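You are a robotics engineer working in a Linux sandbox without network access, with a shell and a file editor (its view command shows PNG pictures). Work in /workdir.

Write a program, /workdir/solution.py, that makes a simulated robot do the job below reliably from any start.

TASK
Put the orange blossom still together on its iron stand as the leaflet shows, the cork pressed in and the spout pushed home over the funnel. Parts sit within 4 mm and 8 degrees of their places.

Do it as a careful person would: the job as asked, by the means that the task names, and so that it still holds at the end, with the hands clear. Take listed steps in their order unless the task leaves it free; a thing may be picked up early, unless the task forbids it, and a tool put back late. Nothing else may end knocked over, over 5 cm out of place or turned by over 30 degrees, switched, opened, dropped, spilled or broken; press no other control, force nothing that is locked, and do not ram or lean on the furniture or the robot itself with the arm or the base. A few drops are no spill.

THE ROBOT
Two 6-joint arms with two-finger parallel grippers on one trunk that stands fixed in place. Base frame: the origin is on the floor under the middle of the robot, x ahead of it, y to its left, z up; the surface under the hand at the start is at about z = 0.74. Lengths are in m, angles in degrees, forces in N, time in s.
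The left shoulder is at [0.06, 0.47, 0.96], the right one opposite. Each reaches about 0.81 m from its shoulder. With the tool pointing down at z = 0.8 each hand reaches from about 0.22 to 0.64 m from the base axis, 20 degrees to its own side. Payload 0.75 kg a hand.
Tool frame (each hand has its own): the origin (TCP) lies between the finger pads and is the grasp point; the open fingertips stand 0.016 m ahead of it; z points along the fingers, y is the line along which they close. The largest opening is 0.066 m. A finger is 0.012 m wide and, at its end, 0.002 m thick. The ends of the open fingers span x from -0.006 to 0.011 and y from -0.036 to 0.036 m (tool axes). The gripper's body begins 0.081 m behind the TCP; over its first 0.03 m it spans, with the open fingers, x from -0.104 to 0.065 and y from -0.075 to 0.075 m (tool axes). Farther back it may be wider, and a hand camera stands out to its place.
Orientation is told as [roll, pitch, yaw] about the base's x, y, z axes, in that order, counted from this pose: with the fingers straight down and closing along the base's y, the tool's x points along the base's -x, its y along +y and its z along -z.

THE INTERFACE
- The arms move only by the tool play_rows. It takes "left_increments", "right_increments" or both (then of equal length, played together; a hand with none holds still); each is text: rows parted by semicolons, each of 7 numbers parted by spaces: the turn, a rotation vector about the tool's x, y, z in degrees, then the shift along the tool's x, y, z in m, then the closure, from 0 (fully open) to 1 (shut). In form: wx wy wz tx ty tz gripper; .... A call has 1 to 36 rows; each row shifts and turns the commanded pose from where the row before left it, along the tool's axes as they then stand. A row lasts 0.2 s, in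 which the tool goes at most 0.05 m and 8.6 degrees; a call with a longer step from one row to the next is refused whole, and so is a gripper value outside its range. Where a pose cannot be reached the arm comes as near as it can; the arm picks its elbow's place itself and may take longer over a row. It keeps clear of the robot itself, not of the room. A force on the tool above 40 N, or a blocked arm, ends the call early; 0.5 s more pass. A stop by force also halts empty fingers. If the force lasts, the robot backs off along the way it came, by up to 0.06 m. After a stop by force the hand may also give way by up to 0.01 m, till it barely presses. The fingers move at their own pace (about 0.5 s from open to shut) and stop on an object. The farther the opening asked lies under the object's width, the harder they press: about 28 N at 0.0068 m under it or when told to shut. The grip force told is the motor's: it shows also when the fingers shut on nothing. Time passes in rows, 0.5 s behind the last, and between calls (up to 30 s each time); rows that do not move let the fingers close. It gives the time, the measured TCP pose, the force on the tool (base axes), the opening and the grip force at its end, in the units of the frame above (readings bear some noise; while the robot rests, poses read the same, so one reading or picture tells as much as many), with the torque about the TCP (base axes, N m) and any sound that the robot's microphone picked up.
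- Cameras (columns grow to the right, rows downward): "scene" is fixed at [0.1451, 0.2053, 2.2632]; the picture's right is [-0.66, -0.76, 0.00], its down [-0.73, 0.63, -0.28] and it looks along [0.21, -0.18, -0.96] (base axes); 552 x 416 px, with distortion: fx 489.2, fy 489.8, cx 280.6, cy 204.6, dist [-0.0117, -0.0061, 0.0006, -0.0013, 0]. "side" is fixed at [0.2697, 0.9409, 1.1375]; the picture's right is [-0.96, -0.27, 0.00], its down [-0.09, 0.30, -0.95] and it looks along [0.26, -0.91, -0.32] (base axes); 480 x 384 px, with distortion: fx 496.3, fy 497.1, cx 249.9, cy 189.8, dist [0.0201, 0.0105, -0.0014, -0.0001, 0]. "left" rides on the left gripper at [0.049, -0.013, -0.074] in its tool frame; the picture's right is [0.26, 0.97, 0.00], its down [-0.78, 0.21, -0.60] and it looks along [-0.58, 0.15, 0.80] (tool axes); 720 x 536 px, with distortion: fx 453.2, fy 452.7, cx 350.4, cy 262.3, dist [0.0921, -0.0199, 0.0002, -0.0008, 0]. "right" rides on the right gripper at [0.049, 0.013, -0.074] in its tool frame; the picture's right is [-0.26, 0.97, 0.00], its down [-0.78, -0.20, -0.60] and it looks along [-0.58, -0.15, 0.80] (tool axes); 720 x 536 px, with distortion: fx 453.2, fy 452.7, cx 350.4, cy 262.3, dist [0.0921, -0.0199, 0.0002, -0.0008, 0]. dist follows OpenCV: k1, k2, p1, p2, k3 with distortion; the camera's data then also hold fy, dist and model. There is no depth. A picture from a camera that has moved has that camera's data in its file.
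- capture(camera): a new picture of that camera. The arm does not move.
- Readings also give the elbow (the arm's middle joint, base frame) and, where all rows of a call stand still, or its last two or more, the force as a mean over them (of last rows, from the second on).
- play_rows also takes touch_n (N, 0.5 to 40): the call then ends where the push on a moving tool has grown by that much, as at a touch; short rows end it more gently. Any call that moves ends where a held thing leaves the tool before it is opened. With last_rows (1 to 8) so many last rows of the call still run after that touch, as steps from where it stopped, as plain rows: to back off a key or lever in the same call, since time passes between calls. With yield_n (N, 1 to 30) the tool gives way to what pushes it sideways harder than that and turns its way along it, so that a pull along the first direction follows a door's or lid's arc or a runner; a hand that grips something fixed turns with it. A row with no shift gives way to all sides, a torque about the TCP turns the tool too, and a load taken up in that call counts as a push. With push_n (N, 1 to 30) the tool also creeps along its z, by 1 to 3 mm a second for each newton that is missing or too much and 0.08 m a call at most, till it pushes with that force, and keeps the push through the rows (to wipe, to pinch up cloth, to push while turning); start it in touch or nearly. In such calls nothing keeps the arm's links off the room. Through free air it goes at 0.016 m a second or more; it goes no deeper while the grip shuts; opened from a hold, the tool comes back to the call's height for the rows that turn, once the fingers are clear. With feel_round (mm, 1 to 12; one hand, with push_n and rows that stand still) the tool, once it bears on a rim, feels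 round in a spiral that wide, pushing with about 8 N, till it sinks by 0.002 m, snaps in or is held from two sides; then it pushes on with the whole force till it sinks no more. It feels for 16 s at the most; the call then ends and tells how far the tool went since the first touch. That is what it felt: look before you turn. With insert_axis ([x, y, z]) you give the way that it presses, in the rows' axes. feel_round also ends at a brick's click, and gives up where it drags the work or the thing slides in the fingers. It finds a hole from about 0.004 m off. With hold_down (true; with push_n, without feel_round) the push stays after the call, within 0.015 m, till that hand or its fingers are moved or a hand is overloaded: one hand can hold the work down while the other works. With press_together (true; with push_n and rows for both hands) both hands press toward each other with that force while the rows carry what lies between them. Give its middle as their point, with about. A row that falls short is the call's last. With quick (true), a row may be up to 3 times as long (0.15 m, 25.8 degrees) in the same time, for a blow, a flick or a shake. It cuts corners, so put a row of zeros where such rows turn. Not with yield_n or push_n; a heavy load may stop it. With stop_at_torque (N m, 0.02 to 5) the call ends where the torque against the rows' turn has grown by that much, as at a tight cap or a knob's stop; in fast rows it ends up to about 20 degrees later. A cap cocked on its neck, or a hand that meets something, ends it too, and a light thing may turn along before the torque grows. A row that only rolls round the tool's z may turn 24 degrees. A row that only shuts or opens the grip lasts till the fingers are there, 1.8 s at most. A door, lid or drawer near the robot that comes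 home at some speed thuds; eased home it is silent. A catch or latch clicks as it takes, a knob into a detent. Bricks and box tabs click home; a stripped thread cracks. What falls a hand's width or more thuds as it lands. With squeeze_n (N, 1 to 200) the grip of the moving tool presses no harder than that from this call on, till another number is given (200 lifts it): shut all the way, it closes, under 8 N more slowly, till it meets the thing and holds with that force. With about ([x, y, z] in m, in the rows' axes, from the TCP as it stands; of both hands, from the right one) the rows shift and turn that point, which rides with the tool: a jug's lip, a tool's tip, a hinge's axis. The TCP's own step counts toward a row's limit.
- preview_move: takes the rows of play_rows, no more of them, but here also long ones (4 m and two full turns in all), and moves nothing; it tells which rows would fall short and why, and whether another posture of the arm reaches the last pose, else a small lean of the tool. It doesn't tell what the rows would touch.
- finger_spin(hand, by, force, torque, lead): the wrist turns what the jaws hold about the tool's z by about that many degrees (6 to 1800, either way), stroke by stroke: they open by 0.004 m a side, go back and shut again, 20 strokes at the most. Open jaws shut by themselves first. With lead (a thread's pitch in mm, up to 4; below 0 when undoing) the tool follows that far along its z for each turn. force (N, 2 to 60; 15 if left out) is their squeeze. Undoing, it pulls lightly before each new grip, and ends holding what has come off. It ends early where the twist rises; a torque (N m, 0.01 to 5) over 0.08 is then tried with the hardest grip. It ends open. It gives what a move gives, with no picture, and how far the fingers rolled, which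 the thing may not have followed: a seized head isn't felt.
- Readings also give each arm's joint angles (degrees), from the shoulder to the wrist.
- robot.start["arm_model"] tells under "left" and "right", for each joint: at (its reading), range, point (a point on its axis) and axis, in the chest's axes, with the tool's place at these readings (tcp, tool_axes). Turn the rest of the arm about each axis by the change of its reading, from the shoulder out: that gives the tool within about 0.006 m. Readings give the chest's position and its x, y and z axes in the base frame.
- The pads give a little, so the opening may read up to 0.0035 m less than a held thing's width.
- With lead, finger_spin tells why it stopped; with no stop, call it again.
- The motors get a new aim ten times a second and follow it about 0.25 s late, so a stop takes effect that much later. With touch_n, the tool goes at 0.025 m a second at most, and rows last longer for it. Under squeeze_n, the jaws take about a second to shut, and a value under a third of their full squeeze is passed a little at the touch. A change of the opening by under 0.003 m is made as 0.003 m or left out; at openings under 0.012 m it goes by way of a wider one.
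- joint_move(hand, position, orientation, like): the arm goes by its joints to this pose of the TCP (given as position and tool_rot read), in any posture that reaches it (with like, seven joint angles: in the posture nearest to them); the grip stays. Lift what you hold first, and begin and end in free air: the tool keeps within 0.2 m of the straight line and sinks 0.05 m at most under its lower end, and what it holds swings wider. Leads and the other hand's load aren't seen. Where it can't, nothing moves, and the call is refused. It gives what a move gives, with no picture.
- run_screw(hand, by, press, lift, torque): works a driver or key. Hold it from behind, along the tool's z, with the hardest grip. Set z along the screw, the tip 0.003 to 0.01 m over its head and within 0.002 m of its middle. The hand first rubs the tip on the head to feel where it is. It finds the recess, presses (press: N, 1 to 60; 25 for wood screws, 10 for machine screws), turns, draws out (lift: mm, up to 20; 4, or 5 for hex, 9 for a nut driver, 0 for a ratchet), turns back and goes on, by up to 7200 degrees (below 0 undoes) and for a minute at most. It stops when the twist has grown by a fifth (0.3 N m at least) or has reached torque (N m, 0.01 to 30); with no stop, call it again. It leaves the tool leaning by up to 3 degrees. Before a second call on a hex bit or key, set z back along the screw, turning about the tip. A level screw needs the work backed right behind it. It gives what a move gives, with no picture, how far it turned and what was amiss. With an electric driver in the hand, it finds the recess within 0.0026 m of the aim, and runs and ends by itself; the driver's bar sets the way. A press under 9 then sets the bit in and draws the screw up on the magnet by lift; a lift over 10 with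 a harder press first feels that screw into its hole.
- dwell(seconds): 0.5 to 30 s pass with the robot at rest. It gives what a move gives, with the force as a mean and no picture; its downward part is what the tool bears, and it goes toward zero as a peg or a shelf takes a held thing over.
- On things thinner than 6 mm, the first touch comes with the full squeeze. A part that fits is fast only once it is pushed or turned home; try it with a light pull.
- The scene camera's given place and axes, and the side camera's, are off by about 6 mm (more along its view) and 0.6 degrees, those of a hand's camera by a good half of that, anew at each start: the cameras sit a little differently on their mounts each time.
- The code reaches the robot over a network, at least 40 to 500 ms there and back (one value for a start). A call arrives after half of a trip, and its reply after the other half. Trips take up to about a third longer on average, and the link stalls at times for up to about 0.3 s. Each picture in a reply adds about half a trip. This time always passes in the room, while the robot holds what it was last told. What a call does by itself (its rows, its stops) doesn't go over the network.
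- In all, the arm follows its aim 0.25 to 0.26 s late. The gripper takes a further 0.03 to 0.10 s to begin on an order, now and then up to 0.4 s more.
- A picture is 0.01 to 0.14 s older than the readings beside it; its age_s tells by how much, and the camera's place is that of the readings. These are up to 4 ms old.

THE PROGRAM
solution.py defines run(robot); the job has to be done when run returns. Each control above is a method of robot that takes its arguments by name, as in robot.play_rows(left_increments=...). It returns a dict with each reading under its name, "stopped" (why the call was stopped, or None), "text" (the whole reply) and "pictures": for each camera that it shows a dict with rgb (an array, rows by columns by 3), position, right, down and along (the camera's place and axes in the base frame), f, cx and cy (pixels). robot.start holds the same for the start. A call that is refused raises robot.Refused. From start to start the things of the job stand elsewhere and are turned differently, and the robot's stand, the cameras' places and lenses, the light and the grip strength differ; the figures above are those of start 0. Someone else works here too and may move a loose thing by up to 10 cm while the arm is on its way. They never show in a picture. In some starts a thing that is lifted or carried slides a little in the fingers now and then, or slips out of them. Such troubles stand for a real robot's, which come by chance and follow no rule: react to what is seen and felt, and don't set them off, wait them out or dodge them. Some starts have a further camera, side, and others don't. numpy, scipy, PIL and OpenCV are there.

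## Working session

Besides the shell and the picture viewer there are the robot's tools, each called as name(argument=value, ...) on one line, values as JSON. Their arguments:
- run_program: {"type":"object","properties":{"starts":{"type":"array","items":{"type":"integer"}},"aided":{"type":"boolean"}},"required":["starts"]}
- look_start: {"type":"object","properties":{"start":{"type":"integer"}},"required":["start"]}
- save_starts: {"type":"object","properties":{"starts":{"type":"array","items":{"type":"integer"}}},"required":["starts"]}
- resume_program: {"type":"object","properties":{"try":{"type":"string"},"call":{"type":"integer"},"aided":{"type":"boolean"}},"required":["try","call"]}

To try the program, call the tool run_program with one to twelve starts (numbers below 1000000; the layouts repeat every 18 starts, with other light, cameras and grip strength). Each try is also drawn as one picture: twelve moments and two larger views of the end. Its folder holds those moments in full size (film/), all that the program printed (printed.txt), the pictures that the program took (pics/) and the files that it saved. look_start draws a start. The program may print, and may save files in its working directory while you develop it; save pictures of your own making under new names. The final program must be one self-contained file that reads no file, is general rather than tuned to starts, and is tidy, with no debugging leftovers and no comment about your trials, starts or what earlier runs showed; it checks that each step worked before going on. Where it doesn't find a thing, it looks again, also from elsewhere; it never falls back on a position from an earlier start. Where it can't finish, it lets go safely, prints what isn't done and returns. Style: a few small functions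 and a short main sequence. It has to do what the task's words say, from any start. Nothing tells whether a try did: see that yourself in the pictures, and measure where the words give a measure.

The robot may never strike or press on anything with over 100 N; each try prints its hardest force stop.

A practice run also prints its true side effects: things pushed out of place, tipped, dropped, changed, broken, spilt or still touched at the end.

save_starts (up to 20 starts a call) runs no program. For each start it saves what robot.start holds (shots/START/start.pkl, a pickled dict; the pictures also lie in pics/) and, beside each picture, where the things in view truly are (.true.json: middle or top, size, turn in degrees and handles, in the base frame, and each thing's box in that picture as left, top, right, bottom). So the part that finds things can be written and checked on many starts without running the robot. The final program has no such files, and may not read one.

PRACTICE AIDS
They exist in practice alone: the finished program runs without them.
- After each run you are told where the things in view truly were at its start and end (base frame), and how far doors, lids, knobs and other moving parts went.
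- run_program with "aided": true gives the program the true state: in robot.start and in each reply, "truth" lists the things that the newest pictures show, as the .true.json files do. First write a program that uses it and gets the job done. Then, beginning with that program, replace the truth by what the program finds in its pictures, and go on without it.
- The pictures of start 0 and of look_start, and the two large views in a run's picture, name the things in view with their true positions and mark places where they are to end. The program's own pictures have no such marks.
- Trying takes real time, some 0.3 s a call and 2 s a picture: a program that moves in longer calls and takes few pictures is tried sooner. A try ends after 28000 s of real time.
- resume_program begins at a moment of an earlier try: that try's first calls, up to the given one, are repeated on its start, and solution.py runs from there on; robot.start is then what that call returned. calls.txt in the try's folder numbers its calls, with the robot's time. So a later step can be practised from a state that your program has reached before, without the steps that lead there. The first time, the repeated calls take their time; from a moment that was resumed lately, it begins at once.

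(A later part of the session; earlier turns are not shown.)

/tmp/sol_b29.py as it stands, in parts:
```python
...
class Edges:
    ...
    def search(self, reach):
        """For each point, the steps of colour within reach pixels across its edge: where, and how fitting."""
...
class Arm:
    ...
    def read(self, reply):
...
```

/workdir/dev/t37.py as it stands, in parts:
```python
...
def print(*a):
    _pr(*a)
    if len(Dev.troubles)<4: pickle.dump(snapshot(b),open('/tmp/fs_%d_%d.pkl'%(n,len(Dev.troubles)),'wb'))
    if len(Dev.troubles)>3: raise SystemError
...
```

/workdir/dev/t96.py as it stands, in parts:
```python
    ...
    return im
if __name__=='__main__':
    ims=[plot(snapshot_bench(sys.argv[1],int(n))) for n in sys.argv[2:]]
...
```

run_program(starts=[100,101,102,103,104,105,106,107,108,109,110,111], aided=false)

```text
start 100: the program ran to its end; ended at 1561 s after 634 calls; force stops 0; side effects: none; picture: runs/029_start100/film.png
truly, at the start (base frame, m): iron stand middle [0.517, -0.001, 0.748], turned -1.0 degrees; copper boiler middle [0.435, 0.592, 0.79], turned 164.0 degrees; blossom pan middle [0.648, 0.495, 0.776], turned -106.0 degrees; sieve disc middle [0.37, 0.271, 0.755], turned 35.0 degrees; cork ring middle [0.567, 0.3, 0.745], turned -87.0 degrees; copper cooler middle [0.637, -0.326, 0.792], turned 85.0 degrees; copper lid middle [0.467, -0.401, 0.765], turned 177.0 degrees; blossom water bottle middle [0.339, -0.291, 0.792], turned -106.0 degrees; tin funnel middle [0.414, -0.147, 0.763], turned -4.0 degrees; spout pipe middle [0.335, 0.084, 0.748], turned -79.0 degrees; cork stopper middle [0.318, -0.184, 0.753], turned 5.0 degrees; stopper block middle [0.335, -0.1, 0.749], turned -90.0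 degrees; funnel block middle [0.345, -0.015, 0.751], turned -90.0 degrees
truly, at the end (base frame, m): iron stand middle [0.508, 0.021, 0.748], turned 68.0 degrees; copper boiler middle [0.487, -0.037, 0.795], turned -6.0 degrees; blossom pan middle [0.488, -0.036, 0.869], turned -122.0 degrees; sieve disc middle [0.487, -0.036, 0.864], turned -122.0 degrees; cork ring middle [0.489, -0.036, 0.907], turned -41.0 degrees; copper cooler middle [0.489, -0.032, 0.947], turned 68.0 degrees; copper lid middle [0.487, -0.036, 1.018], turned 97.0 degrees; blossom water bottle middle [0.542, 0.104, 0.797], turned -178.0 degrees; tin funnel middle [0.541, 0.103, 0.854], turned -104.0 degrees; spout pipe middle [0.531, 0.068, 0.916], turned 67.0 degrees; cork stopper middle [0.455, -0.116, 0.978], turned -118.0 degrees
Trying again: the arm stopped (stopped in row 3 (left hand): the held thing left the tool; the commanded pose is now the measured one).
Trying again: the arm stopped (stopped in row 5 (right hand): the held thing left the tool; the commanded pose is now the measured one).

start 101: the program ran to its end; ended at 1400 s after 632 calls; force stops 0; side effects: none; picture: runs/029_start101/film.png
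truly, at the start (base frame, m): iron stand middle [0.584, 0.021, 0.748], turned 123.0 degrees; copper boiler middle [0.466, 0.479, 0.79], turned 11.0 degrees; blossom pan middle [0.697, 0.446, 0.776], turned 71.0 degrees; sieve disc middle [0.419, 0.297, 0.755], turned -104.0 degrees; cork ring middle [0.598, 0.263, 0.745], turned -85.0 degrees; copper cooler middle [0.669, -0.342, 0.792], turned 71.0 degrees; copper lid middle [0.466, -0.424, 0.765], turned 108.0 degrees; blossom water bottle middle [0.486, -0.239, 0.792], turned -137.0 degrees; tin funnel middle [0.388, 0.15, 0.763], turned -103.0 degrees; spout pipe middle [0.395, 0.027, 0.748], turned -91.0 degrees; cork stopper middle [0.321, -0.056, 0.753], turned 155.0 degrees; funnel block middle [0.395, -0.065, 0.751], turned -90.0 degrees; stopper block middle [0.385, -0.15, 0.749], turned -90.0 degrees
truly, at the end (base frame, m): iron stand middle [0.509, 0.053, 0.748], turned 85.0 degrees; copper boiler middle [0.504, -0.009, 0.795], turned -158.0 degrees; blossom pan middle [0.505, -0.007, 0.869], turned 26.0 degrees; sieve disc middle [0.505, -0.008, 0.864], turned 109.0 degrees; cork ring middle [0.506, -0.006, 0.907], turned -41.0 degrees; copper cooler middle [0.505, -0.002, 0.947], turned 86.0 degrees; copper lid middle [0.506, -0.007, 1.018], turned 45.0 degrees; blossom water bottle middle [0.517, 0.141, 0.797], turned 129.0 degrees; tin funnel middle [0.518, 0.141, 0.854], turned 72.0 degrees; spout pipe middle [0.513, 0.106, 0.916], turned 85.0 degrees; cork stopper middle [0.498, -0.092, 0.978], turned -3.0 degrees
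Trying again: the stand isn't where it was.

start 102: the program ran to its end; ended at 1882 s after 759 calls; force stops 0; side effects: none; picture: runs/029_start102/film.png
truly, at the start (base frame, m): iron stand middle [0.573, -0.157, 0.748], turned -84.0 degrees; copper boiler middle [0.408, 0.314, 0.79], turned -83.0 degrees; blossom pan middle [0.635, 0.324, 0.776], turned -89.0 degrees; sieve disc middle [0.375, 0.136, 0.755], turned -145.0 degrees; cork ring middle [0.585, 0.109, 0.745], turned -26.0 degrees; copper cooler middle [0.639, -0.529, 0.792], turned 59.0 degrees; copper lid middle [0.396, -0.58, 0.765], turned 173.0 degrees; blossom water bottle middle [0.45, -0.289, 0.792], turned 179.0 degrees; tin funnel middle [0.36, -0.203, 0.756], turned -93.0 degrees; spout pipe middle [0.325, -0.045, 0.748], turned -82.0 degrees; cork stopper middle [0.45, -0.008, 0.753], turned 85.0 degrees; stopper block middle [0.335, -0.3, 0.749], turned -90.0 degrees; funnel block middle [0.41, -0.198, 0.751], turned -85.0 degrees
truly, at the end (base frame, m): iron stand middle [0.492, 0.023, 0.748], turned 68.0 degrees; copper boiler middle [0.471, -0.033, 0.795], turned -11.0 degrees; blossom pan middle [0.472, -0.032, 0.869], turned -102.0 degrees; sieve disc middle [0.471, -0.034, 0.864], turned -175.0 degrees; cork ring middle [0.473, -0.032, 0.907], turned -17.0 degrees; copper cooler middle [0.473, -0.028, 0.947], turned 69.0 degrees; copper lid middle [0.471, -0.031, 1.018], turned 112.0 degrees; blossom water bottle middle [0.525, 0.107, 0.797], turned 134.0 degrees; tin funnel middle [0.525, 0.106, 0.854], turned 148.0 degrees; spout pipe middle [0.512, 0.073, 0.916], turned 69.0 degrees; cork stopper middle [0.44, -0.112, 0.978], turned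 -117.0 degrees; stopper block middle [0.335, -0.3, 0.749], turned -90.0 degrees

start 103: the program ran to its end; ended at 1612 s after 697 calls; force stops 0; side effects: none; picture: runs/029_start103/film.png
truly, at the start (base frame, m): iron stand middle [0.563, 0.093, 0.748], turned 76.0 degrees; copper boiler middle [0.434, 0.58, 0.79], turned -154.0 degrees; blossom pan middle [0.664, 0.519, 0.776], turned -138.0 degrees; sieve disc middle [0.382, 0.354, 0.755], turned -55.0 degrees; cork ring middle [0.591, 0.322, 0.745], turned -1.0 degrees; copper cooler middle [0.629, -0.338, 0.792], turned 118.0 degrees; copper lid middle [0.382, -0.372, 0.765], turned -135.0 degrees; blossom water bottle middle [0.397, -0.18, 0.792], turned -127.0 degrees; tin funnel middle [0.412, -0.044, 0.763], turned 87.0 degrees; spout pipe middle [0.344, 0.095, 0.748], turned -112.0 degrees; cork stopper middle [0.525, -0.081, 0.753], turned 137.0 degrees; stopper block middle [0.335, -0.1, 0.749], turned -90.0 degrees; funnel block middle [0.345, -0.015, 0.751], turned -90.0 degrees
truly, at the end (base frame, m): iron stand middle [0.505, 0.004, 0.748], turned 61.0 degrees; copper boiler middle [0.478, -0.049, 0.795], turned 37.0 degrees; blossom pan middle [0.478, -0.049, 0.869], turned -177.0 degrees; sieve disc middle [0.478, -0.048, 0.864], turned 157.0 degrees; cork ring middle [0.479, -0.048, 0.907], turned 35.0 degrees; copper cooler middle [0.48, -0.046, 0.947], turned 62.0 degrees; copper lid middle [0.477, -0.049, 1.018], turned 152.0 degrees; blossom water bottle middle [0.548, 0.082, 0.797], turned -117.0 degrees; tin funnel middle [0.549, 0.082, 0.854], turned 133.0 degrees; spout pipe middle [0.531, 0.051, 0.916], turned 61.0 degrees; cork stopper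 middle [0.437, -0.125, 0.978], turned 71.0 degrees

start 104: the program ran to its end; ended at 2622 s after 1067 calls; force stops 0; side effects: none; picture: runs/029_start104/film.png
truly, at the start (base frame, m): iron stand middle [0.621, -0.122, 0.748], turned -64.0 degrees; copper boiler middle [0.417, 0.349, 0.79], turned -71.0 degrees; blossom pan middle [0.693, 0.372, 0.776], turned 104.0 degrees; sieve disc middle [0.439, 0.16, 0.755], turned 88.0 degrees; cork ring middle [0.597, 0.166, 0.745], turned 87.0 degrees; copper cooler middle [0.608, -0.438, 0.792], turned -86.0 degrees; copper lid middle [0.42, -0.534, 0.765], turned 38.0 degrees; blossom water bottle middle [0.472, -0.349, 0.792], turned -110.0 degrees; tin funnel middle [0.461, -0.107, 0.767], turned -81.0 degrees; spout pipe middle [0.381, -0.078, 0.748], turned -110.0 degrees; cork stopper middle [0.45, 0.053, 0.753], turned -16.0 degrees; funnel block middle [0.461, -0.107, 0.751], turned -81.0 degrees; stopper block middle [0.385, -0.25, 0.749], turned -90.0 degrees
truly, at the end (base frame, m): 
Trying again: the sieve isn't where it was.
Trying again: the arm stopped (stopped in row 26 (left hand): the held thing left the tool; the commanded pose is now the measured one).
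Trying again: the ring can't be found.
Trying again: the ring can't be found.
Trying again: the ring can't be found.
Trying again: the ring can't be found.
Trying again: the ring can't be found.
Trying again: the ring can't be found.
Trying again: the ring can't be found.
Trying again: the ring can't be found.
Trying again: the ring can't be found.
Giving up: the ring can't be found. Not done: seating the ring, laying out the cork, laying out the bottle, laying out the funnel, laying out the spout, seating the cooler, seating the cork, pressing the cork in, seating the lid, seating the bottle, seating the funnel, seating the spout, the last check.

start 105: the program ran to its end; ended at 1567 s after 670 calls; force stops 0; side effects: none; picture: runs/029_start105/film.png
truly, at the start (base frame, m): iron stand middle [0.566, -0.059, 0.748], turned 93.0 degrees; copper boiler middle [0.426, 0.372, 0.79], turned -153.0 degrees; blossom pan middle [0.638, 0.349, 0.776], turned -100.0 degrees; sieve disc middle [0.339, 0.141, 0.755], turned 166.0 degrees; cork ring middle [0.562, 0.172, 0.745], turned -91.0 degrees; copper cooler middle [0.674, -0.412, 0.792], turned -3.0 degrees; copper lid middle [0.436, -0.466, 0.765], turned -50.0 degrees; blossom water bottle middle [0.341, -0.318, 0.792], turned -79.0 degrees; tin funnel middle [0.49, -0.281, 0.763], turned 72.0 degrees; spout pipe middle [0.346, -0.006, 0.748], turned -73.0 degrees; cork stopper middle [0.278, -0.218, 0.753], turned -100.0 degrees; stopper block middle [0.335, -0.2, 0.749], turned -90.0 degrees; funnel block middle [0.345, -0.115, 0.751], turned -90.0 degrees
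truly, at the end (base frame, m): iron stand middle [0.484, 0.034, 0.748], turned 80.0 degrees; copper boiler middle [0.474, -0.024, 0.795], turned -69.0 degrees; blossom pan middle [0.474, -0.025, 0.869], turned -130.0 degrees; sieve disc middle [0.474, -0.025, 0.864], turned 25.0 degrees; cork ring middle [0.473, -0.025, 0.907], turned 35.0 degrees; copper cooler middle [0.476, -0.021, 0.947], turned 80.0 degrees; copper lid middle [0.475, -0.024, 1.018], turned -111.0 degrees; blossom water bottle middle [0.499, 0.122, 0.797], turned 166.0 degrees; tin funnel middle [0.499, 0.122, 0.854], turned 57.0 degrees; spout pipe middle [0.494, 0.086, 0.916], turned 79.0 degrees; cork stopper middle [0.46, -0.11, 0.978], turned 0.0 degrees; stopper block middle [0.335, -0.2, 0.749], turned -90.0 degrees
Trying again: the funnel doesn't show over its seat.

start 106: the program ran to its end; ended at 1516 s after 615 calls; force stops 0; side effects: none; picture: runs/029_start106/film.png
truly, at the start (base frame, m): iron stand middle [0.537, -0.093, 0.748], turned -12.0 degrees; copper boiler middle [0.401, 0.286, 0.79], turned -92.0 degrees; blossom pan middle [0.623, 0.33, 0.776], turned -34.0 degrees; sieve disc middle [0.375, 0.113, 0.755], turned 83.0 degrees; cork ring middle [0.586, 0.126, 0.745], turned -90.0 degrees; copper cooler middle [0.607, -0.505, 0.792], turned -74.0 degrees; copper lid middle [0.395, -0.515, 0.765], turned -17.0 degrees; blossom water bottle middle [0.514, -0.311, 0.792], turned -87.0 degrees; tin funnel middle [0.44, -0.248, 0.763], turned 86.0 degrees; spout pipe middle [0.324, -0.092, 0.748], turned -58.0 degrees; cork stopper middle [0.362, -0.382, 0.753], turned 158.0 degrees; stopper block middle [0.335, -0.3, 0.749], turned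 -90.0 degrees; funnel block middle [0.345, -0.215, 0.751], turned -90.0 degrees
truly, at the end (base frame, m): iron stand middle [0.502, 0.032, 0.748], turned 73.0 degrees; copper boiler middle [0.485, -0.026, 0.795], turned -21.0 degrees; blossom pan middle [0.486, -0.026, 0.869], turned -38.0 degrees; sieve disc middle [0.486, -0.027, 0.864], turned 163.0 degrees; cork ring middle [0.486, -0.026, 0.907], turned 4.0 degrees; copper cooler middle [0.488, -0.021, 0.947], turned 73.0 degrees; copper lid middle [0.486, -0.026, 1.018], turned -96.0 degrees; blossom water bottle middle [0.527, 0.118, 0.797], turned -164.0 degrees; tin funnel middle [0.527, 0.117, 0.854], turned 21.0 degrees; spout pipe middle [0.521, 0.082, 0.916], turned 73.0 degrees; cork stopper middle [0.461, -0.107, 0.978], turned 179.0 degrees; stopper block middle [0.335, -0.3, 0.749], turned -90.0 degrees; funnel block middle [0.345, -0.215, 0.751], turned -90.0 degrees

start 107: the program ran to its end; ended at 1609 s after 683 calls; force stops 0; side effects: none; picture: runs/029_start107/film.png
truly, at the start (base frame, m): iron stand middle [0.504, -0.019, 0.748], turned -93.0 degrees; copper boiler middle [0.44, 0.438, 0.79], turned 18.0 degrees; blossom pan middle [0.686, 0.383, 0.776], turned 161.0 degrees; sieve disc middle [0.323, 0.169, 0.755], turned 120.0 degrees; cork ring middle [0.489, 0.241, 0.745], turned 178.0 degrees; copper cooler middle [0.623, -0.396, 0.792], turned 169.0 degrees; copper lid middle [0.407, -0.457, 0.765], turned -75.0 degrees; blossom water bottle middle [0.498, -0.262, 0.792], turned 95.0 degrees; tin funnel middle [0.654, -0.138, 0.763], turned -144.0 degrees; spout pipe middle [0.329, -0.027, 0.748], turned -82.0 degrees; cork stopper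 middle [0.344, -0.318, 0.753], turned 179.0 degrees; stopper block middle [0.335, -0.2, 0.749], turned -90.0 degrees; funnel block middle [0.345, -0.115, 0.751], turned -90.0 degrees
truly, at the end (base frame, m): iron stand middle [0.499, 0.02, 0.748], turned 71.0 degrees; copper boiler middle [0.48, -0.036, 0.795], turned -154.0 degrees; blossom pan middle [0.48, -0.037, 0.869], turned 137.0 degrees; sieve disc middle [0.48, -0.037, 0.864], turned -22.0 degrees; cork ring middle [0.481, -0.036, 0.907], turned -110.0 degrees; copper cooler middle [0.483, -0.032, 0.947], turned 71.0 degrees; copper lid middle [0.48, -0.036, 1.018], turned -125.0 degrees; blossom water bottle middle [0.528, 0.106, 0.797], turned 64.0 degrees; tin funnel middle [0.529, 0.105, 0.854], turned -76.0 degrees; spout pipe middle [0.518, 0.071, 0.916], turned 70.0 degrees; cork stopper middle [0.453, -0.117, 0.978], turned 59.0 degrees; stopper block middle [0.335, -0.2, 0.749], turned -90.0 degrees

start 108: the program ran to its end; ended at 1552 s after 742 calls; force stops 0; side effects: none; picture: runs/029_start108/film.png
truly, at the start (base frame, m): iron stand middle [0.606, -0.096, 0.748], turned -112.0 degrees; copper boiler middle [0.44, 0.423, 0.79], turned -140.0 degrees; blossom pan middle [0.648, 0.439, 0.776], turned 84.0 degrees; sieve disc middle [0.421, 0.169, 0.755], turned -87.0 degrees; cork ring middle [0.598, 0.165, 0.745], turned -86.0 degrees; copper cooler middle [0.663, -0.433, 0.792], turned -52.0 degrees; copper lid middle [0.447, -0.598, 0.765], turned -80.0 degrees; blossom water bottle middle [0.437, -0.405, 0.792], turned -40.0 degrees; tin funnel middle [0.433, 0.028, 0.763], turned -2.0 degrees; spout pipe middle [0.424, -0.06, 0.748],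 turned -104.0 degrees; cork stopper middle [0.483, -0.261, 0.753], turned 39.0 degrees; stopper block middle [0.385, -0.25, 0.749], turned -90.0 degrees; funnel block middle [0.395, -0.165, 0.751], turned -90.0 degrees
truly, at the end (base frame, m): iron stand middle [0.489, 0.031, 0.748], turned 77.0 degrees; copper boiler middle [0.475, -0.028, 0.795], turned 43.0 degrees; blossom pan middle [0.477, -0.027, 0.869], turned 67.0 degrees; sieve disc middle [0.478, -0.028, 0.864], turned 110.0 degrees; cork ring middle [0.477, -0.027, 0.907], turned -96.0 degrees; copper cooler middle [0.477, -0.022, 0.947], turned 79.0 degrees; copper lid middle [0.476, -0.027, 1.018], turned -128.0 degrees; blossom water bottle middle [0.508, 0.12, 0.797], turned -32.0 degrees; tin funnel middle [0.507, 0.119, 0.854], turned -31.0 degrees; spout pipe middle [0.499, 0.084, 0.916], turned 79.0 degrees; cork stopper middle [0.459, -0.111, 0.978], turned 156.0 degrees; stopper block middle [0.385, -0.25, 0.749], turned -90.0 degrees
Trying again: the arm stopped (stopped in row 27 (right hand): the held thing left the tool; the commanded pose is now the measured one).

start 109: the program ran to its end; ended at 1819 s after 822 calls; force stops 0; side effects: none; picture: runs/029_start109/film.png
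truly, at the start (base frame, m): iron stand middle [0.626, -0.074, 0.748], turned -92.0 degrees; copper boiler middle [0.403, 0.346, 0.79], turned 84.0 degrees; blossom pan middle [0.613, 0.393, 0.776], turned -7.0 degrees; sieve disc middle [0.43, 0.079, 0.755], turned -174.0 degrees; cork ring middle [0.596, 0.162, 0.745], turned -97.0 degrees; copper cooler middle [0.789, -0.435, 0.792], turned 14.0 degrees; copper lid middle [0.496, -0.557, 0.765], turned -56.0 degrees; blossom water bottle middle [0.474, -0.261, 0.792], turned 117.0 degrees; tin funnel middle [0.464, -0.386, 0.763], turned -139.0 degrees; spout pipe middle [0.487, -0.07, 0.748], turned -112.0 degrees; cork stopper middle [0.589, -0.257, 0.753], turned 144.0 degrees; stopper block middle [0.385, -0.25, 0.749], turned -90.0 degrees; funnel block middle [0.395, -0.165, 0.751], turned -90.0 degrees
truly, at the end (base frame, m): iron stand middle [0.505, 0.032, 0.748], turned 80.0 degrees; copper boiler middle [0.495, -0.028, 0.795], turned -88.0 degrees; blossom pan middle [0.495, -0.029, 0.869], turned -22.0 degrees; sieve disc middle [0.494, -0.03, 0.864], turned 162.0 degrees; cork ring middle [0.496, -0.029, 0.907], turned -116.0 degrees; copper cooler middle [0.497, -0.024, 0.947], turned 80.0 degrees; copper lid middle [0.495, -0.028, 1.018], turned -136.0 degrees; blossom water bottle middle [0.519, 0.121, 0.797], turned 111.0 degrees; tin funnel middle [0.52, 0.12, 0.854], turned 124.0 degrees; spout pipe middle [0.515, 0.083, 0.916], turned 80.0 degrees; cork stopper middle [0.481, -0.113, 0.978], turned 16.0 degrees; stopper block middle [0.385, -0.25, 0.749], turned -90.0 degrees
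Trying again: the ring isn't where it was.

start 110: the program ran to its end; ended at 1963 s after 766 calls; force stops 0; side effects: none; picture: runs/029_start110/film.png
truly, at the start (base frame, m): iron stand middle [0.585, -0.187, 0.748], turned 76.0 degrees; copper boiler middle [0.397, 0.315, 0.79], turned -114.0 degrees; blossom pan middle [0.681, 0.371, 0.776], turned -134.0 degrees; sieve disc middle [0.398, 0.102, 0.755], turned -71.0 degrees; cork ring middle [0.619, 0.078, 0.745], turned -68.0 degrees; copper cooler middle [0.652, -0.561, 0.792], turned 166.0 degrees; copper lid middle [0.359, -0.43, 0.765], turned -123.0 degrees; blossom water bottle middle [0.619, -0.386, 0.792], turned 101.0 degrees; tin funnel middle [0.443, -0.247, 0.763], turned -14.0 degrees; spout pipe middle [0.413, -0.048, 0.748], turned -120.0 degrees; cork stopper middle [0.384, -0.168, 0.753], turned -41.0 degrees; stopper block middle [0.335, -0.3, 0.749], turned -90.0 degrees; funnel block middle [0.345, -0.215, 0.751], turned -90.0 degrees
truly, at the end (base frame, m): iron stand middle [0.482, 0.027, 0.748], turned 81.0 degrees; copper boiler middle [0.473, -0.03, 0.795], turned 74.0 degrees; blossom pan middle [0.472, -0.029, 0.869], turned -147.0 degrees; sieve disc middle [0.472, -0.029, 0.864], turned -133.0 degrees; cork ring middle [0.472, -0.029, 0.907], turned -44.0 degrees; copper cooler middle [0.473, -0.024, 0.947], turned 82.0 degrees; copper lid middle [0.472, -0.029, 1.018], turned -168.0 degrees; blossom water bottle middle [0.497, 0.115, 0.797], turned 26.0 degrees; tin funnel middle [0.497, 0.114, 0.854], turned 7.0 degrees; spout pipe middle [0.487, 0.084, 0.916], turned 82.0 degrees; cork stopper middle [0.46, -0.113, 0.978], turned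 -101.0 degrees; stopper block middle [0.335, -0.3, 0.749], turned -90.0 degrees; funnel block middle [0.339, -0.217, 0.751], turned -82.0 degrees
Trying again: the boiler doesn't sit well.
Trying again: the boiler doesn't sit well.
Trying again: the boiler doesn't sit well.
Trying again: the boiler doesn't sit well.
Trying again: the boiler doesn't sit well.
Trying again: the boiler doesn't sit well.
Trying again: the boiler doesn't sit well.
Trying again: the boiler doesn't sit well.
Trying again: the boiler doesn't sit well.
Trying again: the boiler doesn't sit well.
Giving up: the boiler doesn't sit well. Not done: the last check.

start 111: the program ran to its end; ended at 1955 s after 716 calls; force stops 0; side effects: none; picture: runs/029_start111/film.png
truly, at the start (base frame, m): iron stand middle [0.604, -0.084, 0.748], turned 166.0 degrees; copper boiler middle [0.425, 0.365, 0.79], turned 65.0 degrees; blossom pan middle [0.646, 0.415, 0.776], turned -11.0 degrees; sieve disc middle [0.4, 0.158, 0.755], turned 38.0 degrees; cork ring middle [0.654, 0.207, 0.745], turned 1.0 degrees; copper cooler middle [0.769, -0.412, 0.792], turned -13.0 degrees; copper lid middle [0.534, -0.505, 0.765], turned -149.0 degrees; blossom water bottle middle [0.372, -0.349, 0.792], turned -74.0 degrees; tin funnel middle [0.585, -0.287, 0.763], turned -25.0 degrees; spout pipe middle [0.394, -0.064, 0.748], turned -95.0 degrees; cork stopper middle [0.524, -0.372, 0.753], turned -9.0 degrees; stopper block middle [0.385, -0.25, 0.749], turned -90.0 degrees; funnel block middle [0.395, -0.165, 0.751], turned -90.0 degrees
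truly, at the end (base frame, m): iron stand middle [0.484, 0.011, 0.748], turned 81.0 degrees; copper boiler middle [0.475, -0.049, 0.795], turned 137.0 degrees; blossom pan middle [0.475, -0.048, 0.869], turned -26.0 degrees; sieve disc middle [0.475, -0.046, 0.864], turned -106.0 degrees; cork ring middle [0.474, -0.047, 0.907], turned -4.0 degrees; copper cooler middle [0.475, -0.043, 0.947], turned 80.0 degrees; copper lid middle [0.474, -0.048, 1.018], turned 133.0 degrees; blossom water bottle middle [0.5, 0.099, 0.797], turned -176.0 degrees; tin funnel middle [0.501, 0.099, 0.854], turned -9.0 degrees; spout pipe middle [0.493, 0.064, 0.916], turned 80.0 degrees; cork stopper middle [0.46, -0.132, 0.978], turned 33.0 degrees; stopper block middle [0.385, -0.25, 0.749], turned -90.0 degrees
Trying again: the arm stopped (stopped in row 6 (right hand): the held thing left the tool; the commanded pose is now the measured one).
```

```bash
cd /workdir; ls runs/029_start104 runs/029_start104/film; ls runs/029_start104/pics | wc -l; ls runs/029_start104/pics | head -8; head -c 600 runs/029_start104/calls.txt; grep -n -i "left the tool\|thud\|heard" runs/029_start104/calls.txt | cut -c1-220 | head
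```

```text
runs/029_start104:
calls.txt
film
film.png
pics
printed.txt
solution.py

runs/029_start104/film:
00_0s.png
01_53s.png
02_178s.png
03_294s.png
04_409s.png
05_638s.png
06_882s.png
07_1350s.png
08_1586s.png
09_1858s.png
10_2293s.png
11_2622s.png
756
000_left.json
000_left.png
000_right.json
000_right.png
000_scene.json
000_scene.png
000_side.json
000_side.png
1 0.2 s capture
2 0.8 s capture
3 5.6 s play_rows
4 9.3 s play_rows
5 9.6 s capture
6 17.6 s play_rows
7 17.9 s capture
8 26.8 s play_rows
9 27.0 s capture
10 38.5 s play_rows
11 40.6 s play_rows
12 40.9 s capture
13 47.6 s play_rows
14 47.8 s capture
15 53.4 s play_rows
16 53.7 s capture
17 56.8 s play_rows
18 57.1 s capture
19 89.7 s play_rows
20 89.9 s capture
21 124.5 s play_rows
22 131.0 s play_rows
23 131.3 s capture
24 133.7 s play_rows
25 133.9 s capture
26 135.7 s play_rows
27 137.0 s play_rows
28 138.8 s play_rows
29 140.7 s play_rows
30 141.0 s capture
31 150.7 s play_rows
32 152.2 
```

View /workdir/runs/029_start104/film.png

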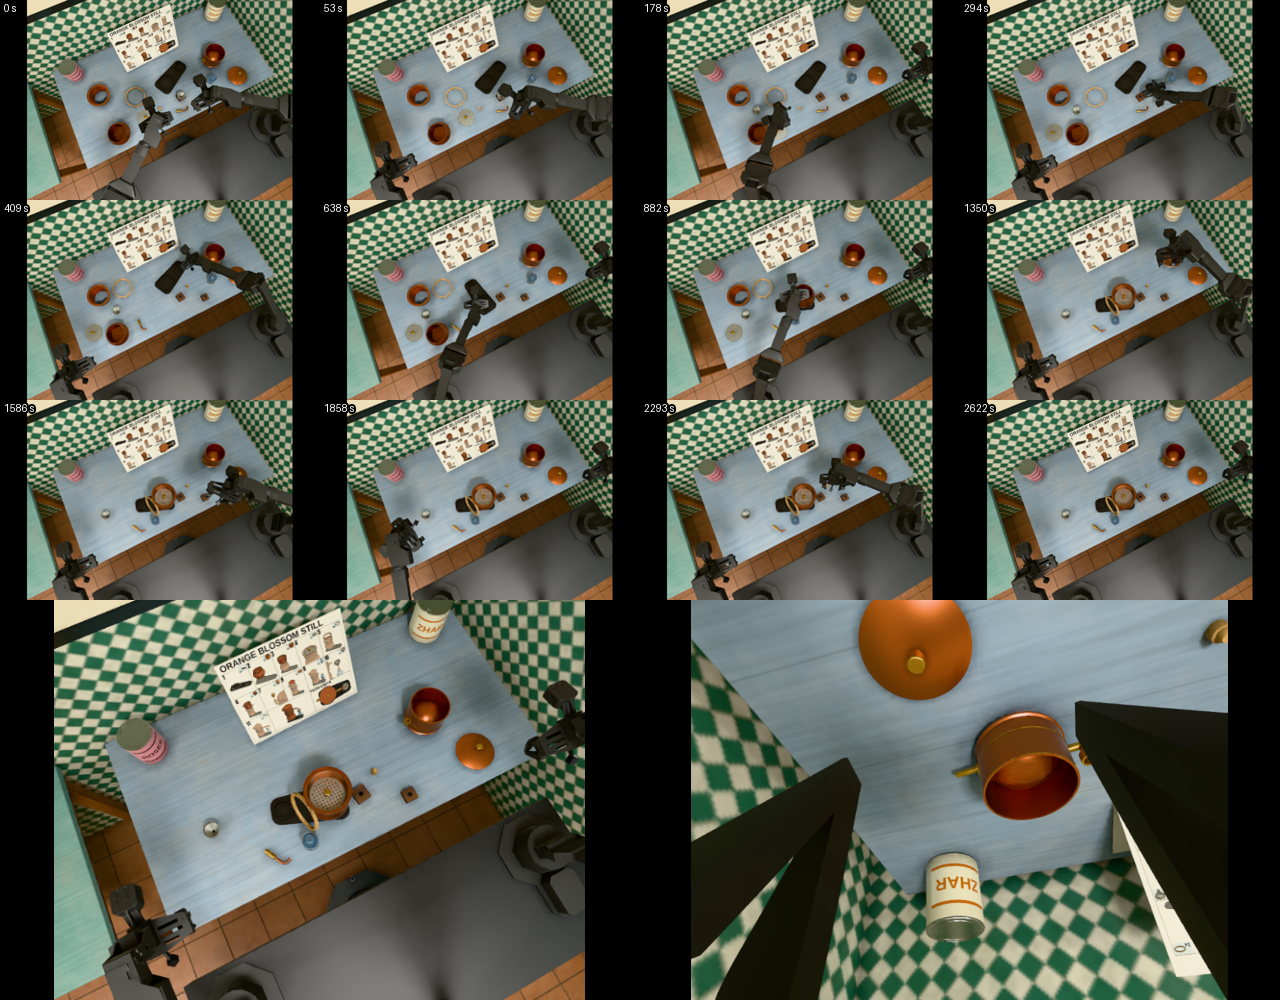

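View /workdir/runs/029_start110/film.png

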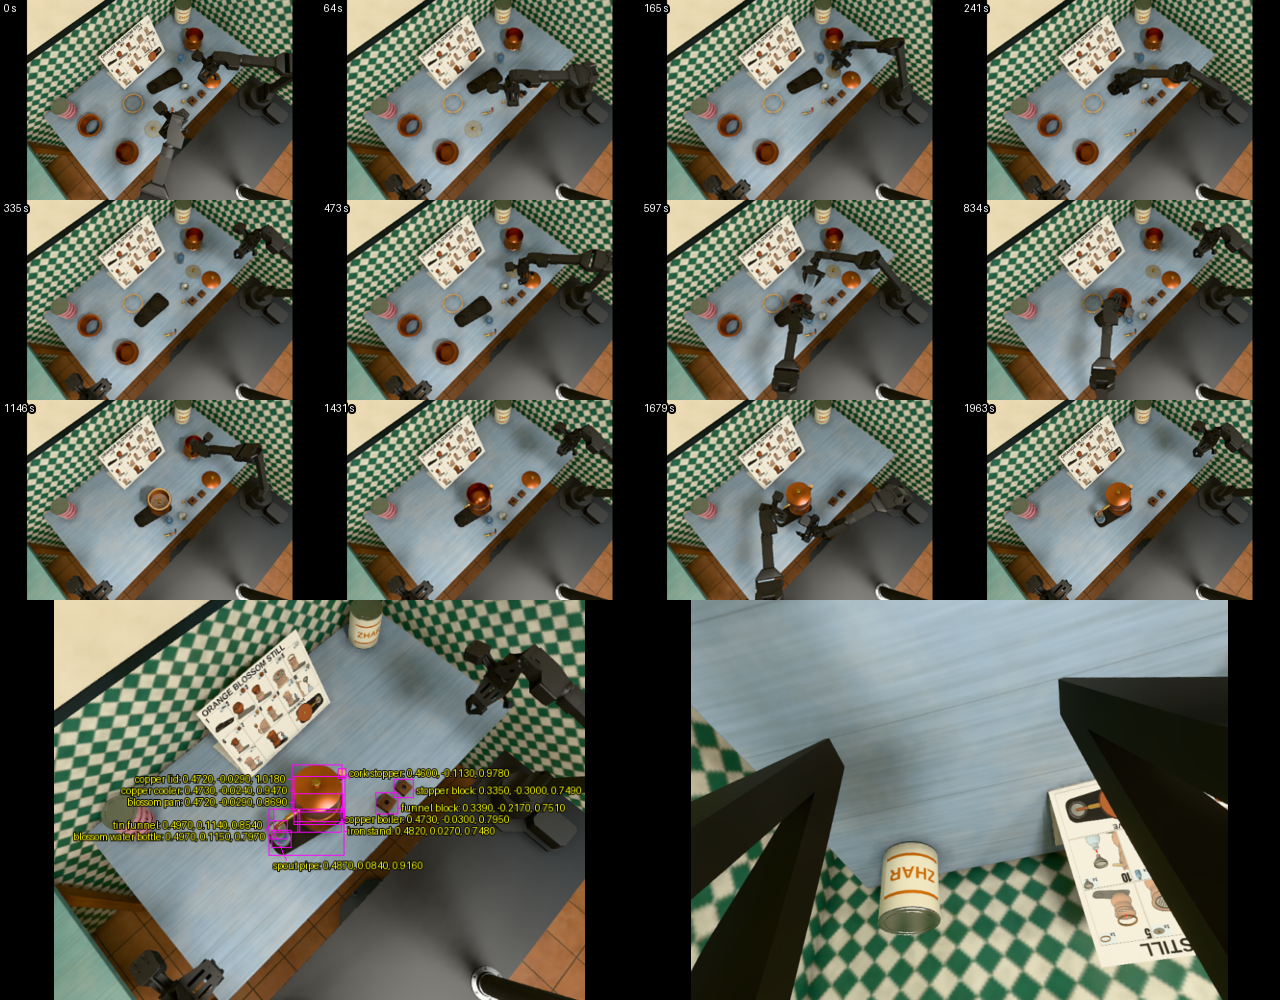

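```bash
cd /workdir && cat > dev/judge.py <<'E'
"""usage: judge.py file ; each line: start  stand(x y yaw) boiler pan sieve ring cooler(x y yaw) lid bottle funnel spout cork (mm)"""
import sys,numpy as np
for l in open(sys.argv[1]):
    v=list(map(float,l.split())); n=int(v[0]); v=v[1:]
    c=lambda i:complex(v[i],v[i+1]); st,ys=c(0),v[2]; P=dict(boiler=c(3),pan=c(5),sieve=c(7),ring=c(9),cooler=c(11),lid=c(14),bottle=c(16),funnel=c(18),spout=c(20),cork=c(22)); yc=v[13]
    es,ec=np.exp(1j*np.radians(ys)),np.exp(1j*np.radians(yc)); ax=st-60*es; cax=P['cooler']-5*ec
    W=dict(boiler=ax,pan=ax,sieve=ax,ring=ax,cooler=ax+5*es,lid=ax,bottle=st+90*es,funnel=st+90*es,spout=ax+113*es,cork=ax-86.2*es)
    S=dict(boiler=ax,pan=P['boiler'],sieve=P['pan'],ring=P['pan'],cooler=P['pan']+5*ec,lid=cax,bottle=W['bottle'],funnel=P['bottle'],spout=cax+113*ec,cork=cax-86.2*ec)
    print(n,' '.join('%s %.1f/%.1f'%(k[:4],abs(P[k]-W[k]),abs(P[k]-S[k])) for k in P),'dyaw',yc-ys)
E
cat > /tmp/b29.txt <<'E'
100 508 21 68 487 -37 488 -36 487 -36 489 -36 489 -32 68 487 -36 542 104 541 103 531 68 455 -116
101 509 53 85 504 -9 505 -7 505 -8 506 -6 505 -2 86 506 -7 517 141 518 141 513 106 498 -92
102 492 23 68 471 -33 472 -32 471 -34 473 -32 473 -28 69 471 -31 525 107 525 106 512 73 440 -112
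103 505 4 61 478 -49 478 -49 478 -48 479 -48 480 -46 62 477 -49 548 82 549 82 531 51 437 -125
105 484 34 80 474 -24 474 -25 474 -25 473 -25 476 -21 80 475 -24 499 122 499 122 494 86 460 -110
106 502 32 73 485 -26 486 -26 486 -27 486 -26 488 -21 73 486 -26 527 118 527 117 521 82 461 -107
107 499 20 71 480 -36 480 -37 480 -37 481 -36 483 -32 71 480 -36 528 106 529 105 518 71 453 -117
108 489 31 77 475 -28 477 -27 478 -28 477 -27 477 -22 79 476 -27 508 120 507 119 499 84 459 -111
109 505 32 80 495 -28 495 -29 494 -30 496 -29 497 -24 80 495 -28 519 121 520 120 515 83 481 -113
110 482 27 81 473 -30 472 -29 472 -29 472 -29 473 -24 82 472 -29 497 115 497 114 487 84 460 -113
111 484 11 81 475 -49 475 -48 475 -46 474 -47 475 -43 80 474 -48 500 99 501 99 493 64 460 -132
E
python3 dev/judge.py /tmp/b29.txt; grep -n capture runs/029_start104/calls.txt | awk '$2>1230 && $2<1420' | cut -d: -f2 | tr '\n' ';'; ls runs/029_start104/pics | tail -3; cat runs/029_start104/pics/100_*.json | head -c 900
```

```text
100 boil 2.8/2.8 pan 2.8/1.4 siev 2.0/1.0 ring 3.7/1.0 cool 2.6/1.1 lid 2.0/0.6 bott 0.5/0.5 funn 1.6/1.4 spou 3.8/1.5 cork 2.3/0.6 dyaw 0.0
101 boil 2.2/2.2 pan 1.3/2.2 siev 1.7/1.0 ring 2.4/1.4 cool 0.8/0.3 lid 2.2/1.3 bott 1.7/1.7 funn 2.0/1.0 spou 0.7/0.5 cork 1.9/1.2 dyaw 1.0
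102 boil 1.5/1.5 pan 2.6/1.4 siev 2.0/2.2 ring 3.5/1.0 cool 1.6/1.0 lid 2.2/1.7 bott 0.9/0.9 funn 0.8/1.0 spou 0.9/0.3 cork 2.8/1.2 dyaw 1.0
103 boil 2.2/2.2 pan 2.2/0.0 siev 2.1/1.0 ring 3.1/1.4 cool 2.5/1.5 lid 1.2/1.6 bott 1.0/1.0 funn 0.8/1.0 spou 0.7/1.7 cork 3.1/1.5 dyaw 1.0
105 boil 1.2/1.2 pan 0.4/1.0 siev 0.4/0.0 ring 0.6/1.0 cool 1.8/1.5 lid 1.8/1.9 bott 0.9/0.9 funn 0.9/0.0 spou 0.8/1.0 cork 1.4/0.8 dyaw 0.0
106 boil 0.8/0.8 pan 1.7/1.0 siev 2.2/1.0 ring 1.7/0.0 cool 2.1/0.6 lid 1.7/0.6 bott 1.3/1.3 funn 1.7/1.0 spou 3.6/1.5 cork 1.9/1.3 dyaw 0.0
107 boil 0.9/0.9 pan 0.6/1.0 siev 0.6/0.0 ring 1.7/1.4 cool 1.9/1.4 lid 0.9/1.6 bott 1.0/1.0 funn 0.7/1.4 spou 2.0/0.9 cork 2.0/1.3 dyaw 0.0
108 boil 0.7/0.7 pan 1.6/2.2 siev 2.6/1.4 ring 1.6/0.0 cool 0.7/1.0 lid 0.7/0.1 bott 1.8/1.8 funn 2.3/1.4 spou 2.4/1.4 cork 2.9/0.8 dyaw 2.0
109 boil 1.0/1.0 pan 2.0/1.0 siev 3.0/1.4 ring 2.4/1.0 cool 2.4/1.1 lid 1.0/1.5 bott 1.7/1.7 funn 0.9/1.4 spou 1.4/1.0 cork 1.7/0.8 dyaw 0.0
110 boil 2.3/2.3 pan 3.3/1.4 siev 3.3/0.0 ring 3.3/0.0 cool 3.3/0.3 lid 3.3/0.3 bott 1.3/1.3 funn 2.1/1.0 spou 5.7/1.5 cork 4.5/1.3 dyaw 1.0
111 boil 0.8/0.8 pan 0.5/1.0 siev 2.3/2.0 ring 1.4/1.4 cool 0.5/0.9 lid 0.7/0.2 bott 2.1/2.1 funn 3.1/1.0 spou 1.0/1.0 cork 1.8/1.2 dyaw -1.0
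540 1231.9 s capture;542 1239.0 s capture;544 1246.4 s capture;547 1257.4 s capture;549 1263.3 s capture;551 1270.2 s capture;553 1276.1 s capture;556 1284.1 s capture;558 1288.7 s capture;560 1292.8 s capture;563 1303.2 s capture;565 1306.9 s capture;568 1315.7 s capture;570 1320.0 s capture;573 1329.0 s capture;575 1333.7 s capture;577 1337.1 s capture;580 1346.7 s capture;582 1350.2 s capture;584 1354.0 s capture;587 1365.2 s capture;589 1369.9 s capture;591 1373.2 s capture;593 1376.5 s capture;596 1386.1 s capture;598 1389.3 s capture;600 1394.0 s capture;602 1397.7 s capture;605 1407.2 s capture;607 1412.2 s capture;609 1415.4 s capture;611 1419.3 s capture;996_left.png
998_left.json
998_left.pngcat: 'runs/029_start104/pics/100_*.json': No such file or directory
```

```bash
cd /workdir && for f in runs/02[0-8]_*/log.txt runs/01[5-9]_*/log.txt; do [ -f $f ] && python3 - $f <<'E'
import sys,re
L=open(sys.argv[1]).read().split('\n')
for i,l in enumerate(L):
    if ('STOP' in l and 'left the tool' in l) or 'has left the fingers' in l or "didn't come along" in l:
        leg=[x for x in L[:i] if ' LEG ' in x][-1]; go=[x for x in L[:i] if '  go ' in x][-1]; mk=[x for x in L[:i] if '=====' in x][-1]
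        p=leg.split()[3] if leg.split()[3]!='pull' else leg.split()[4]
        nxt=[x for x in L[i:i+120] if 'look' in x and 'tilt' in x][:3]
        print(sys.argv[1][5:-8],l.split()[0],p,leg.split()[4:9],mk.split()[-1],re.search(r'at \[.*?\]',go).group(0),l[9:40],[re.search(r'tilt \S+',x).group(0) for x in nxt],'GIVEUP' if any('Giving' in x for x in L) else '')
E
done 2>&1 | cut -c1-230
```

```text
023_start36 248 boiler ['left', 'ease', '1.00', 'to', 'stand'] take at [ 504  422  841] STOP stopped in row 6 (left han ['tilt 0.3/0.0', 'tilt 0.3/0.0', 'tilt 0.5/0.0'] GIVEUP
023_start36 363 pan ['left', 'ease', '1.00', 'to', 'boiler'] set_down at [ 478   51  998] STOP stopped in row 22 (left ha ['tilt 0.4/0.0', 'tilt 0.5/0.0', 'tilt 0.4/0.0'] GIVEUP
023_start37 396 ring ['left', 'ease', '1.00', 'to', 'pan'] seat.run at [ 618  289  787] STOP stopped in row 15 (left ha ['tilt 2.5/3.0', 'tilt 2.4/3.0', 'tilt 2.4/3.0'] GIVEUP
023_start37 413 ring ['left', 'ease', '0.95', 'to', 'pan'] seat.run at [ 607  156  783] STOP stopped in row 26 (left ha ['tilt 5.8/6.0', 'tilt 5.8/6.0', 'tilt 5.8/6.0'] GIVEUP
023_start43 324 ring ['left', 'ease', '1.00', 'to', 'pan'] seat.run at [ 648  357  789] STOP stopped in row 5 (left han ['tilt 0.4/0.0', 'tilt 0.1/0.0', 'tilt 0.1/0.0'] 
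025_start50 302 boiler ['left', 'ease', '1.00', 'to', 'stand'] seat.run at [ 469  355  865] STOP stopped in row 4 (left han [] 
025_start51 132 boiler ['left', 'ease', '0.57', 'to', 'stand'] take at [ 480  352  839] STOP stopped in row 6 (left han ['tilt 0.2/0.0', 'tilt 0.1/0.0', 'tilt 0.1/0.0'] 
025_start51 192 pan ['left', 'ease', '1.00', 'to', 'boiler'] seat.run at [ 457 -182  926] Trying again: the pan has left  ['tilt 0.2/0.0', 'tilt 0.0/0.0', 'tilt 0.4/0.0'] 
025_start51 254 ring ['left', 'ease', '1.00', 'to', 'pan'] take at [ 611  571  758] STOP stopped in row 6 (left han ['tilt 0.1/0.0', 'tilt 0.1/0.0', 'tilt 0.5/0.0'] 
025_start51 316 ring ['left', 'ease', '1.00', 'to', 'pan'] seat.rise at [434 -34 932] STOP stopped in row 1 (left han ['tilt 0.3/0.0', 'tilt 0.3/0.0', 'tilt 0.3/0.0'] 
025_start58 285 sieve ['right', 'ease', '1.00', 'to', 'pan'] seat.run at [ 584 -209  797] STOP stopped in row 5 (right ha ['tilt 1.4/0.0', 'tilt 1.2/0.0', 'tilt 0.4/0.0'] 
025_start58 348 ring ['left', 'ease', '1.00', 'to', 'pan'] seat.run at [ 635  292  785] STOP stopped in row 17 (left ha ['tilt 0.2/0.0', 'tilt 0.1/0.0', 'tilt 0.1/0.0'] 
028_start56 30 bottle ['right', 'ease', '1.00', 'to', '['] set_down at [ 622 -380  865] STOP stopped in row 4 (right ha ['tilt 1.4/0.0', 'tilt 0.7/0.0', 'tilt 0.4/0.0'] 
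028_start62 357 sieve ['left', 'ease', '0.18', 'to', 'pan'] take at [ 422  203  771] STOP stopped in row 6 (left han ['tilt 0.8/0.0', 'tilt 0.5/0.0', 'tilt 0.5/0.0'] 
028_start62 720 bottle ['left', 'ease', '1.00', 'to', 'stand'] seat.run at [ 379   13  865] STOP stopped in row 9 (left han ['tilt 96.3/103.0', 'tilt 96.3/103.0', 'tilt 96.4/103.0'] 
028_start67 200 pan ['left', 'ease', '1.00', 'to', 'boiler'] seat.run at [ 391 -178  928] Trying again: the pan has left  [] 
028_start67 262 sieve ['left', 'ease', '0.50', 'to', 'pan'] take at [ 383  356  774] STOP stopped in row 6 (left han [] 
028_start68 147 ring ['left', 'ease', '0.96', 'to', '['] set_down at [ 614  196  783] STOP stopped in row 1 (left han [] 
028_start77 111 stand ['stand', 'left', '[', '446.4', '16.5]'] take at [ 530   79  774] STOP stopped in row 1 (left han ['tilt 0.4/0.0', 'tilt 0.2/0.0', 'tilt 0.3/0.0'] 
018_start15 84 boiler ['left', 'ease', '0.95', 'to', 'stand'] seat.run at [ 469 -129  836] STOP stopped in row 7 (left han [] 
```

```bash
cd /workdir && ls runs/029_start104/pics | grep png | sort -n | awk -F_ '$1>515 && $1<600' | tr '\n' ' '; sed -n 505,545p runs/029_start104/calls.txt | tr '\n' ';'; cat runs/029_start104/pics/540_*.json; cat dev/mo.py
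```

```text
517_left.png 520_left.png 522_left.png 525_left.png 527_left.png 532_left.png 535_right.png 536_left.png 539_right.png 540_left.png 542_right.png 543_left.png 554_right.png 555_left.png 558_right.png 559_left.png 562_left.png 564_left.png 566_left.png 568_left.png 570_left.png 576_left.png 584_left.png 586_right.png 588_left.png 590_right.png 593_left.png 595_left.png 597_left.png 599_left.png 505 1153.4 s play_rows;506 1154.9 s play_rows;507 1156.4 s play_rows;508 1157.6 s play_rows;509 1157.8 s capture;510 1158.8 s capture;511 1161.1 s play_rows;512 1163.8 s play_rows;513 1164.0 s capture;514 1165.5 s capture;515 1173.8 s play_rows;516 1178.9 s play_rows;517 1179.1 s capture;518 1187.5 s play_rows;519 1187.7 s capture;520 1191.6 s play_rows;521 1191.8 s capture;522 1198.6 s play_rows;523 1198.9 s capture;524 1200.8 s play_rows;525 1201.0 s capture;526 1202.5 s play_rows;527 1203.6 s play_rows;528 1205.4 s play_rows;529 1207.3 s play_rows;530 1208.4 s play_rows;531 1208.6 s capture;532 1215.1 s play_rows;533 1216.0 s joint_move;534 1217.3 s play_rows;535 1218.8 s play_rows;536 1221.2 s play_rows;537 1223.3 s play_rows;538 1223.5 s capture;539 1231.6 s play_rows;540 1231.9 s capture;541 1238.7 s play_rows;542 1239.0 s capture;543 1246.1 s play_rows;544 1246.4 s capture;545 1252.6 s play_rows;{"position": [0.4242, 0.0539, 1.0108], "right": [0.5137, 0.8456, -0.1456], "down": [0.5323, -0.1809, 0.827], "along": [0.6729, -0.5024, -0.543], "f": 453.2, "cx": 350.4, "cy": 262.3, "fy": 452.7, "dist": [0.0921, -0.0199, 0.0002, -0.0008, 0], "model": "radial", "age_s": 0.019}import sys,cv2,os,numpy as np
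run,sc=sys.argv[1],float(sys.argv[2])
fs=['/workdir/runs/%s/%s'%(run,('r%04d.png'%int(c[1:]) if c[0]=='r' else 'o%04d.jpg'%int(c))) for c in sys.argv[3:]]
print('missing',[f[-9:] for f in fs if not os.path.exists(f)])
ims=[cv2.resize(cv2.imread(f),None,fx=sc,fy=sc,interpolation=cv2.INTER_AREA) for f in fs if os.path.exists(f)]
cols=min(len(ims),2 if sc>0.7 else 3 if sc>0.5 else 4)
ims+=[0*ims[0]]*(-len(ims)%cols)
cv2.imwrite('/workdir/v/m.png',np.vstack([np.hstack(ims[i:i+cols]) for i in range(0,len(ims),cols)]))
```

```bash
cd /workdir && cat > dev/mp.py <<'E'
"""mp.py run scale call... : montage of the program's own pictures at capture calls"""
import sys,cv2,glob,os,numpy as np
def pics(run):
    fs=sorted((f for f in glob.glob('/workdir/runs/%s/pics/*.png'%run) if not os.path.basename(f).startswith('000_')),key=lambda f:int(os.path.basename(f).split('_')[0]))
    cs=[int(l.split()[0]) for l in open('/workdir/runs/%s/calls.txt'%run) if 'capture' in l]
    assert len(fs)==len(cs),(len(fs),len(cs)); return dict(zip(cs,fs))
if __name__=='__main__':
    P=pics(sys.argv[1]); sc=float(sys.argv[2]); ims=[]
    for c in sys.argv[3:]:
        im=cv2.resize(cv2.imread(P[int(c)]),None,fx=sc,fy=sc,interpolation=cv2.INTER_AREA); cv2.putText(im,c+' '+os.path.basename(P[int(c)]),(4,14),0,.45,(0,255,255),1); ims.append(im)
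    cols=min(len(ims),2 if sc>0.7 else 3 if sc>0.5 else 4); ims+=[0*ims[0]]*(-len(ims)%cols)
    cv2.imwrite('/workdir/v/m.png',np.vstack([np.hstack(ims[i:i+cols]) for i in range(0,len(ims),cols)]))
E
python3 dev/mp.py 029_start104 0.6 517 531 538 540 542 544 547 549 551
```

```text
(no output)
```

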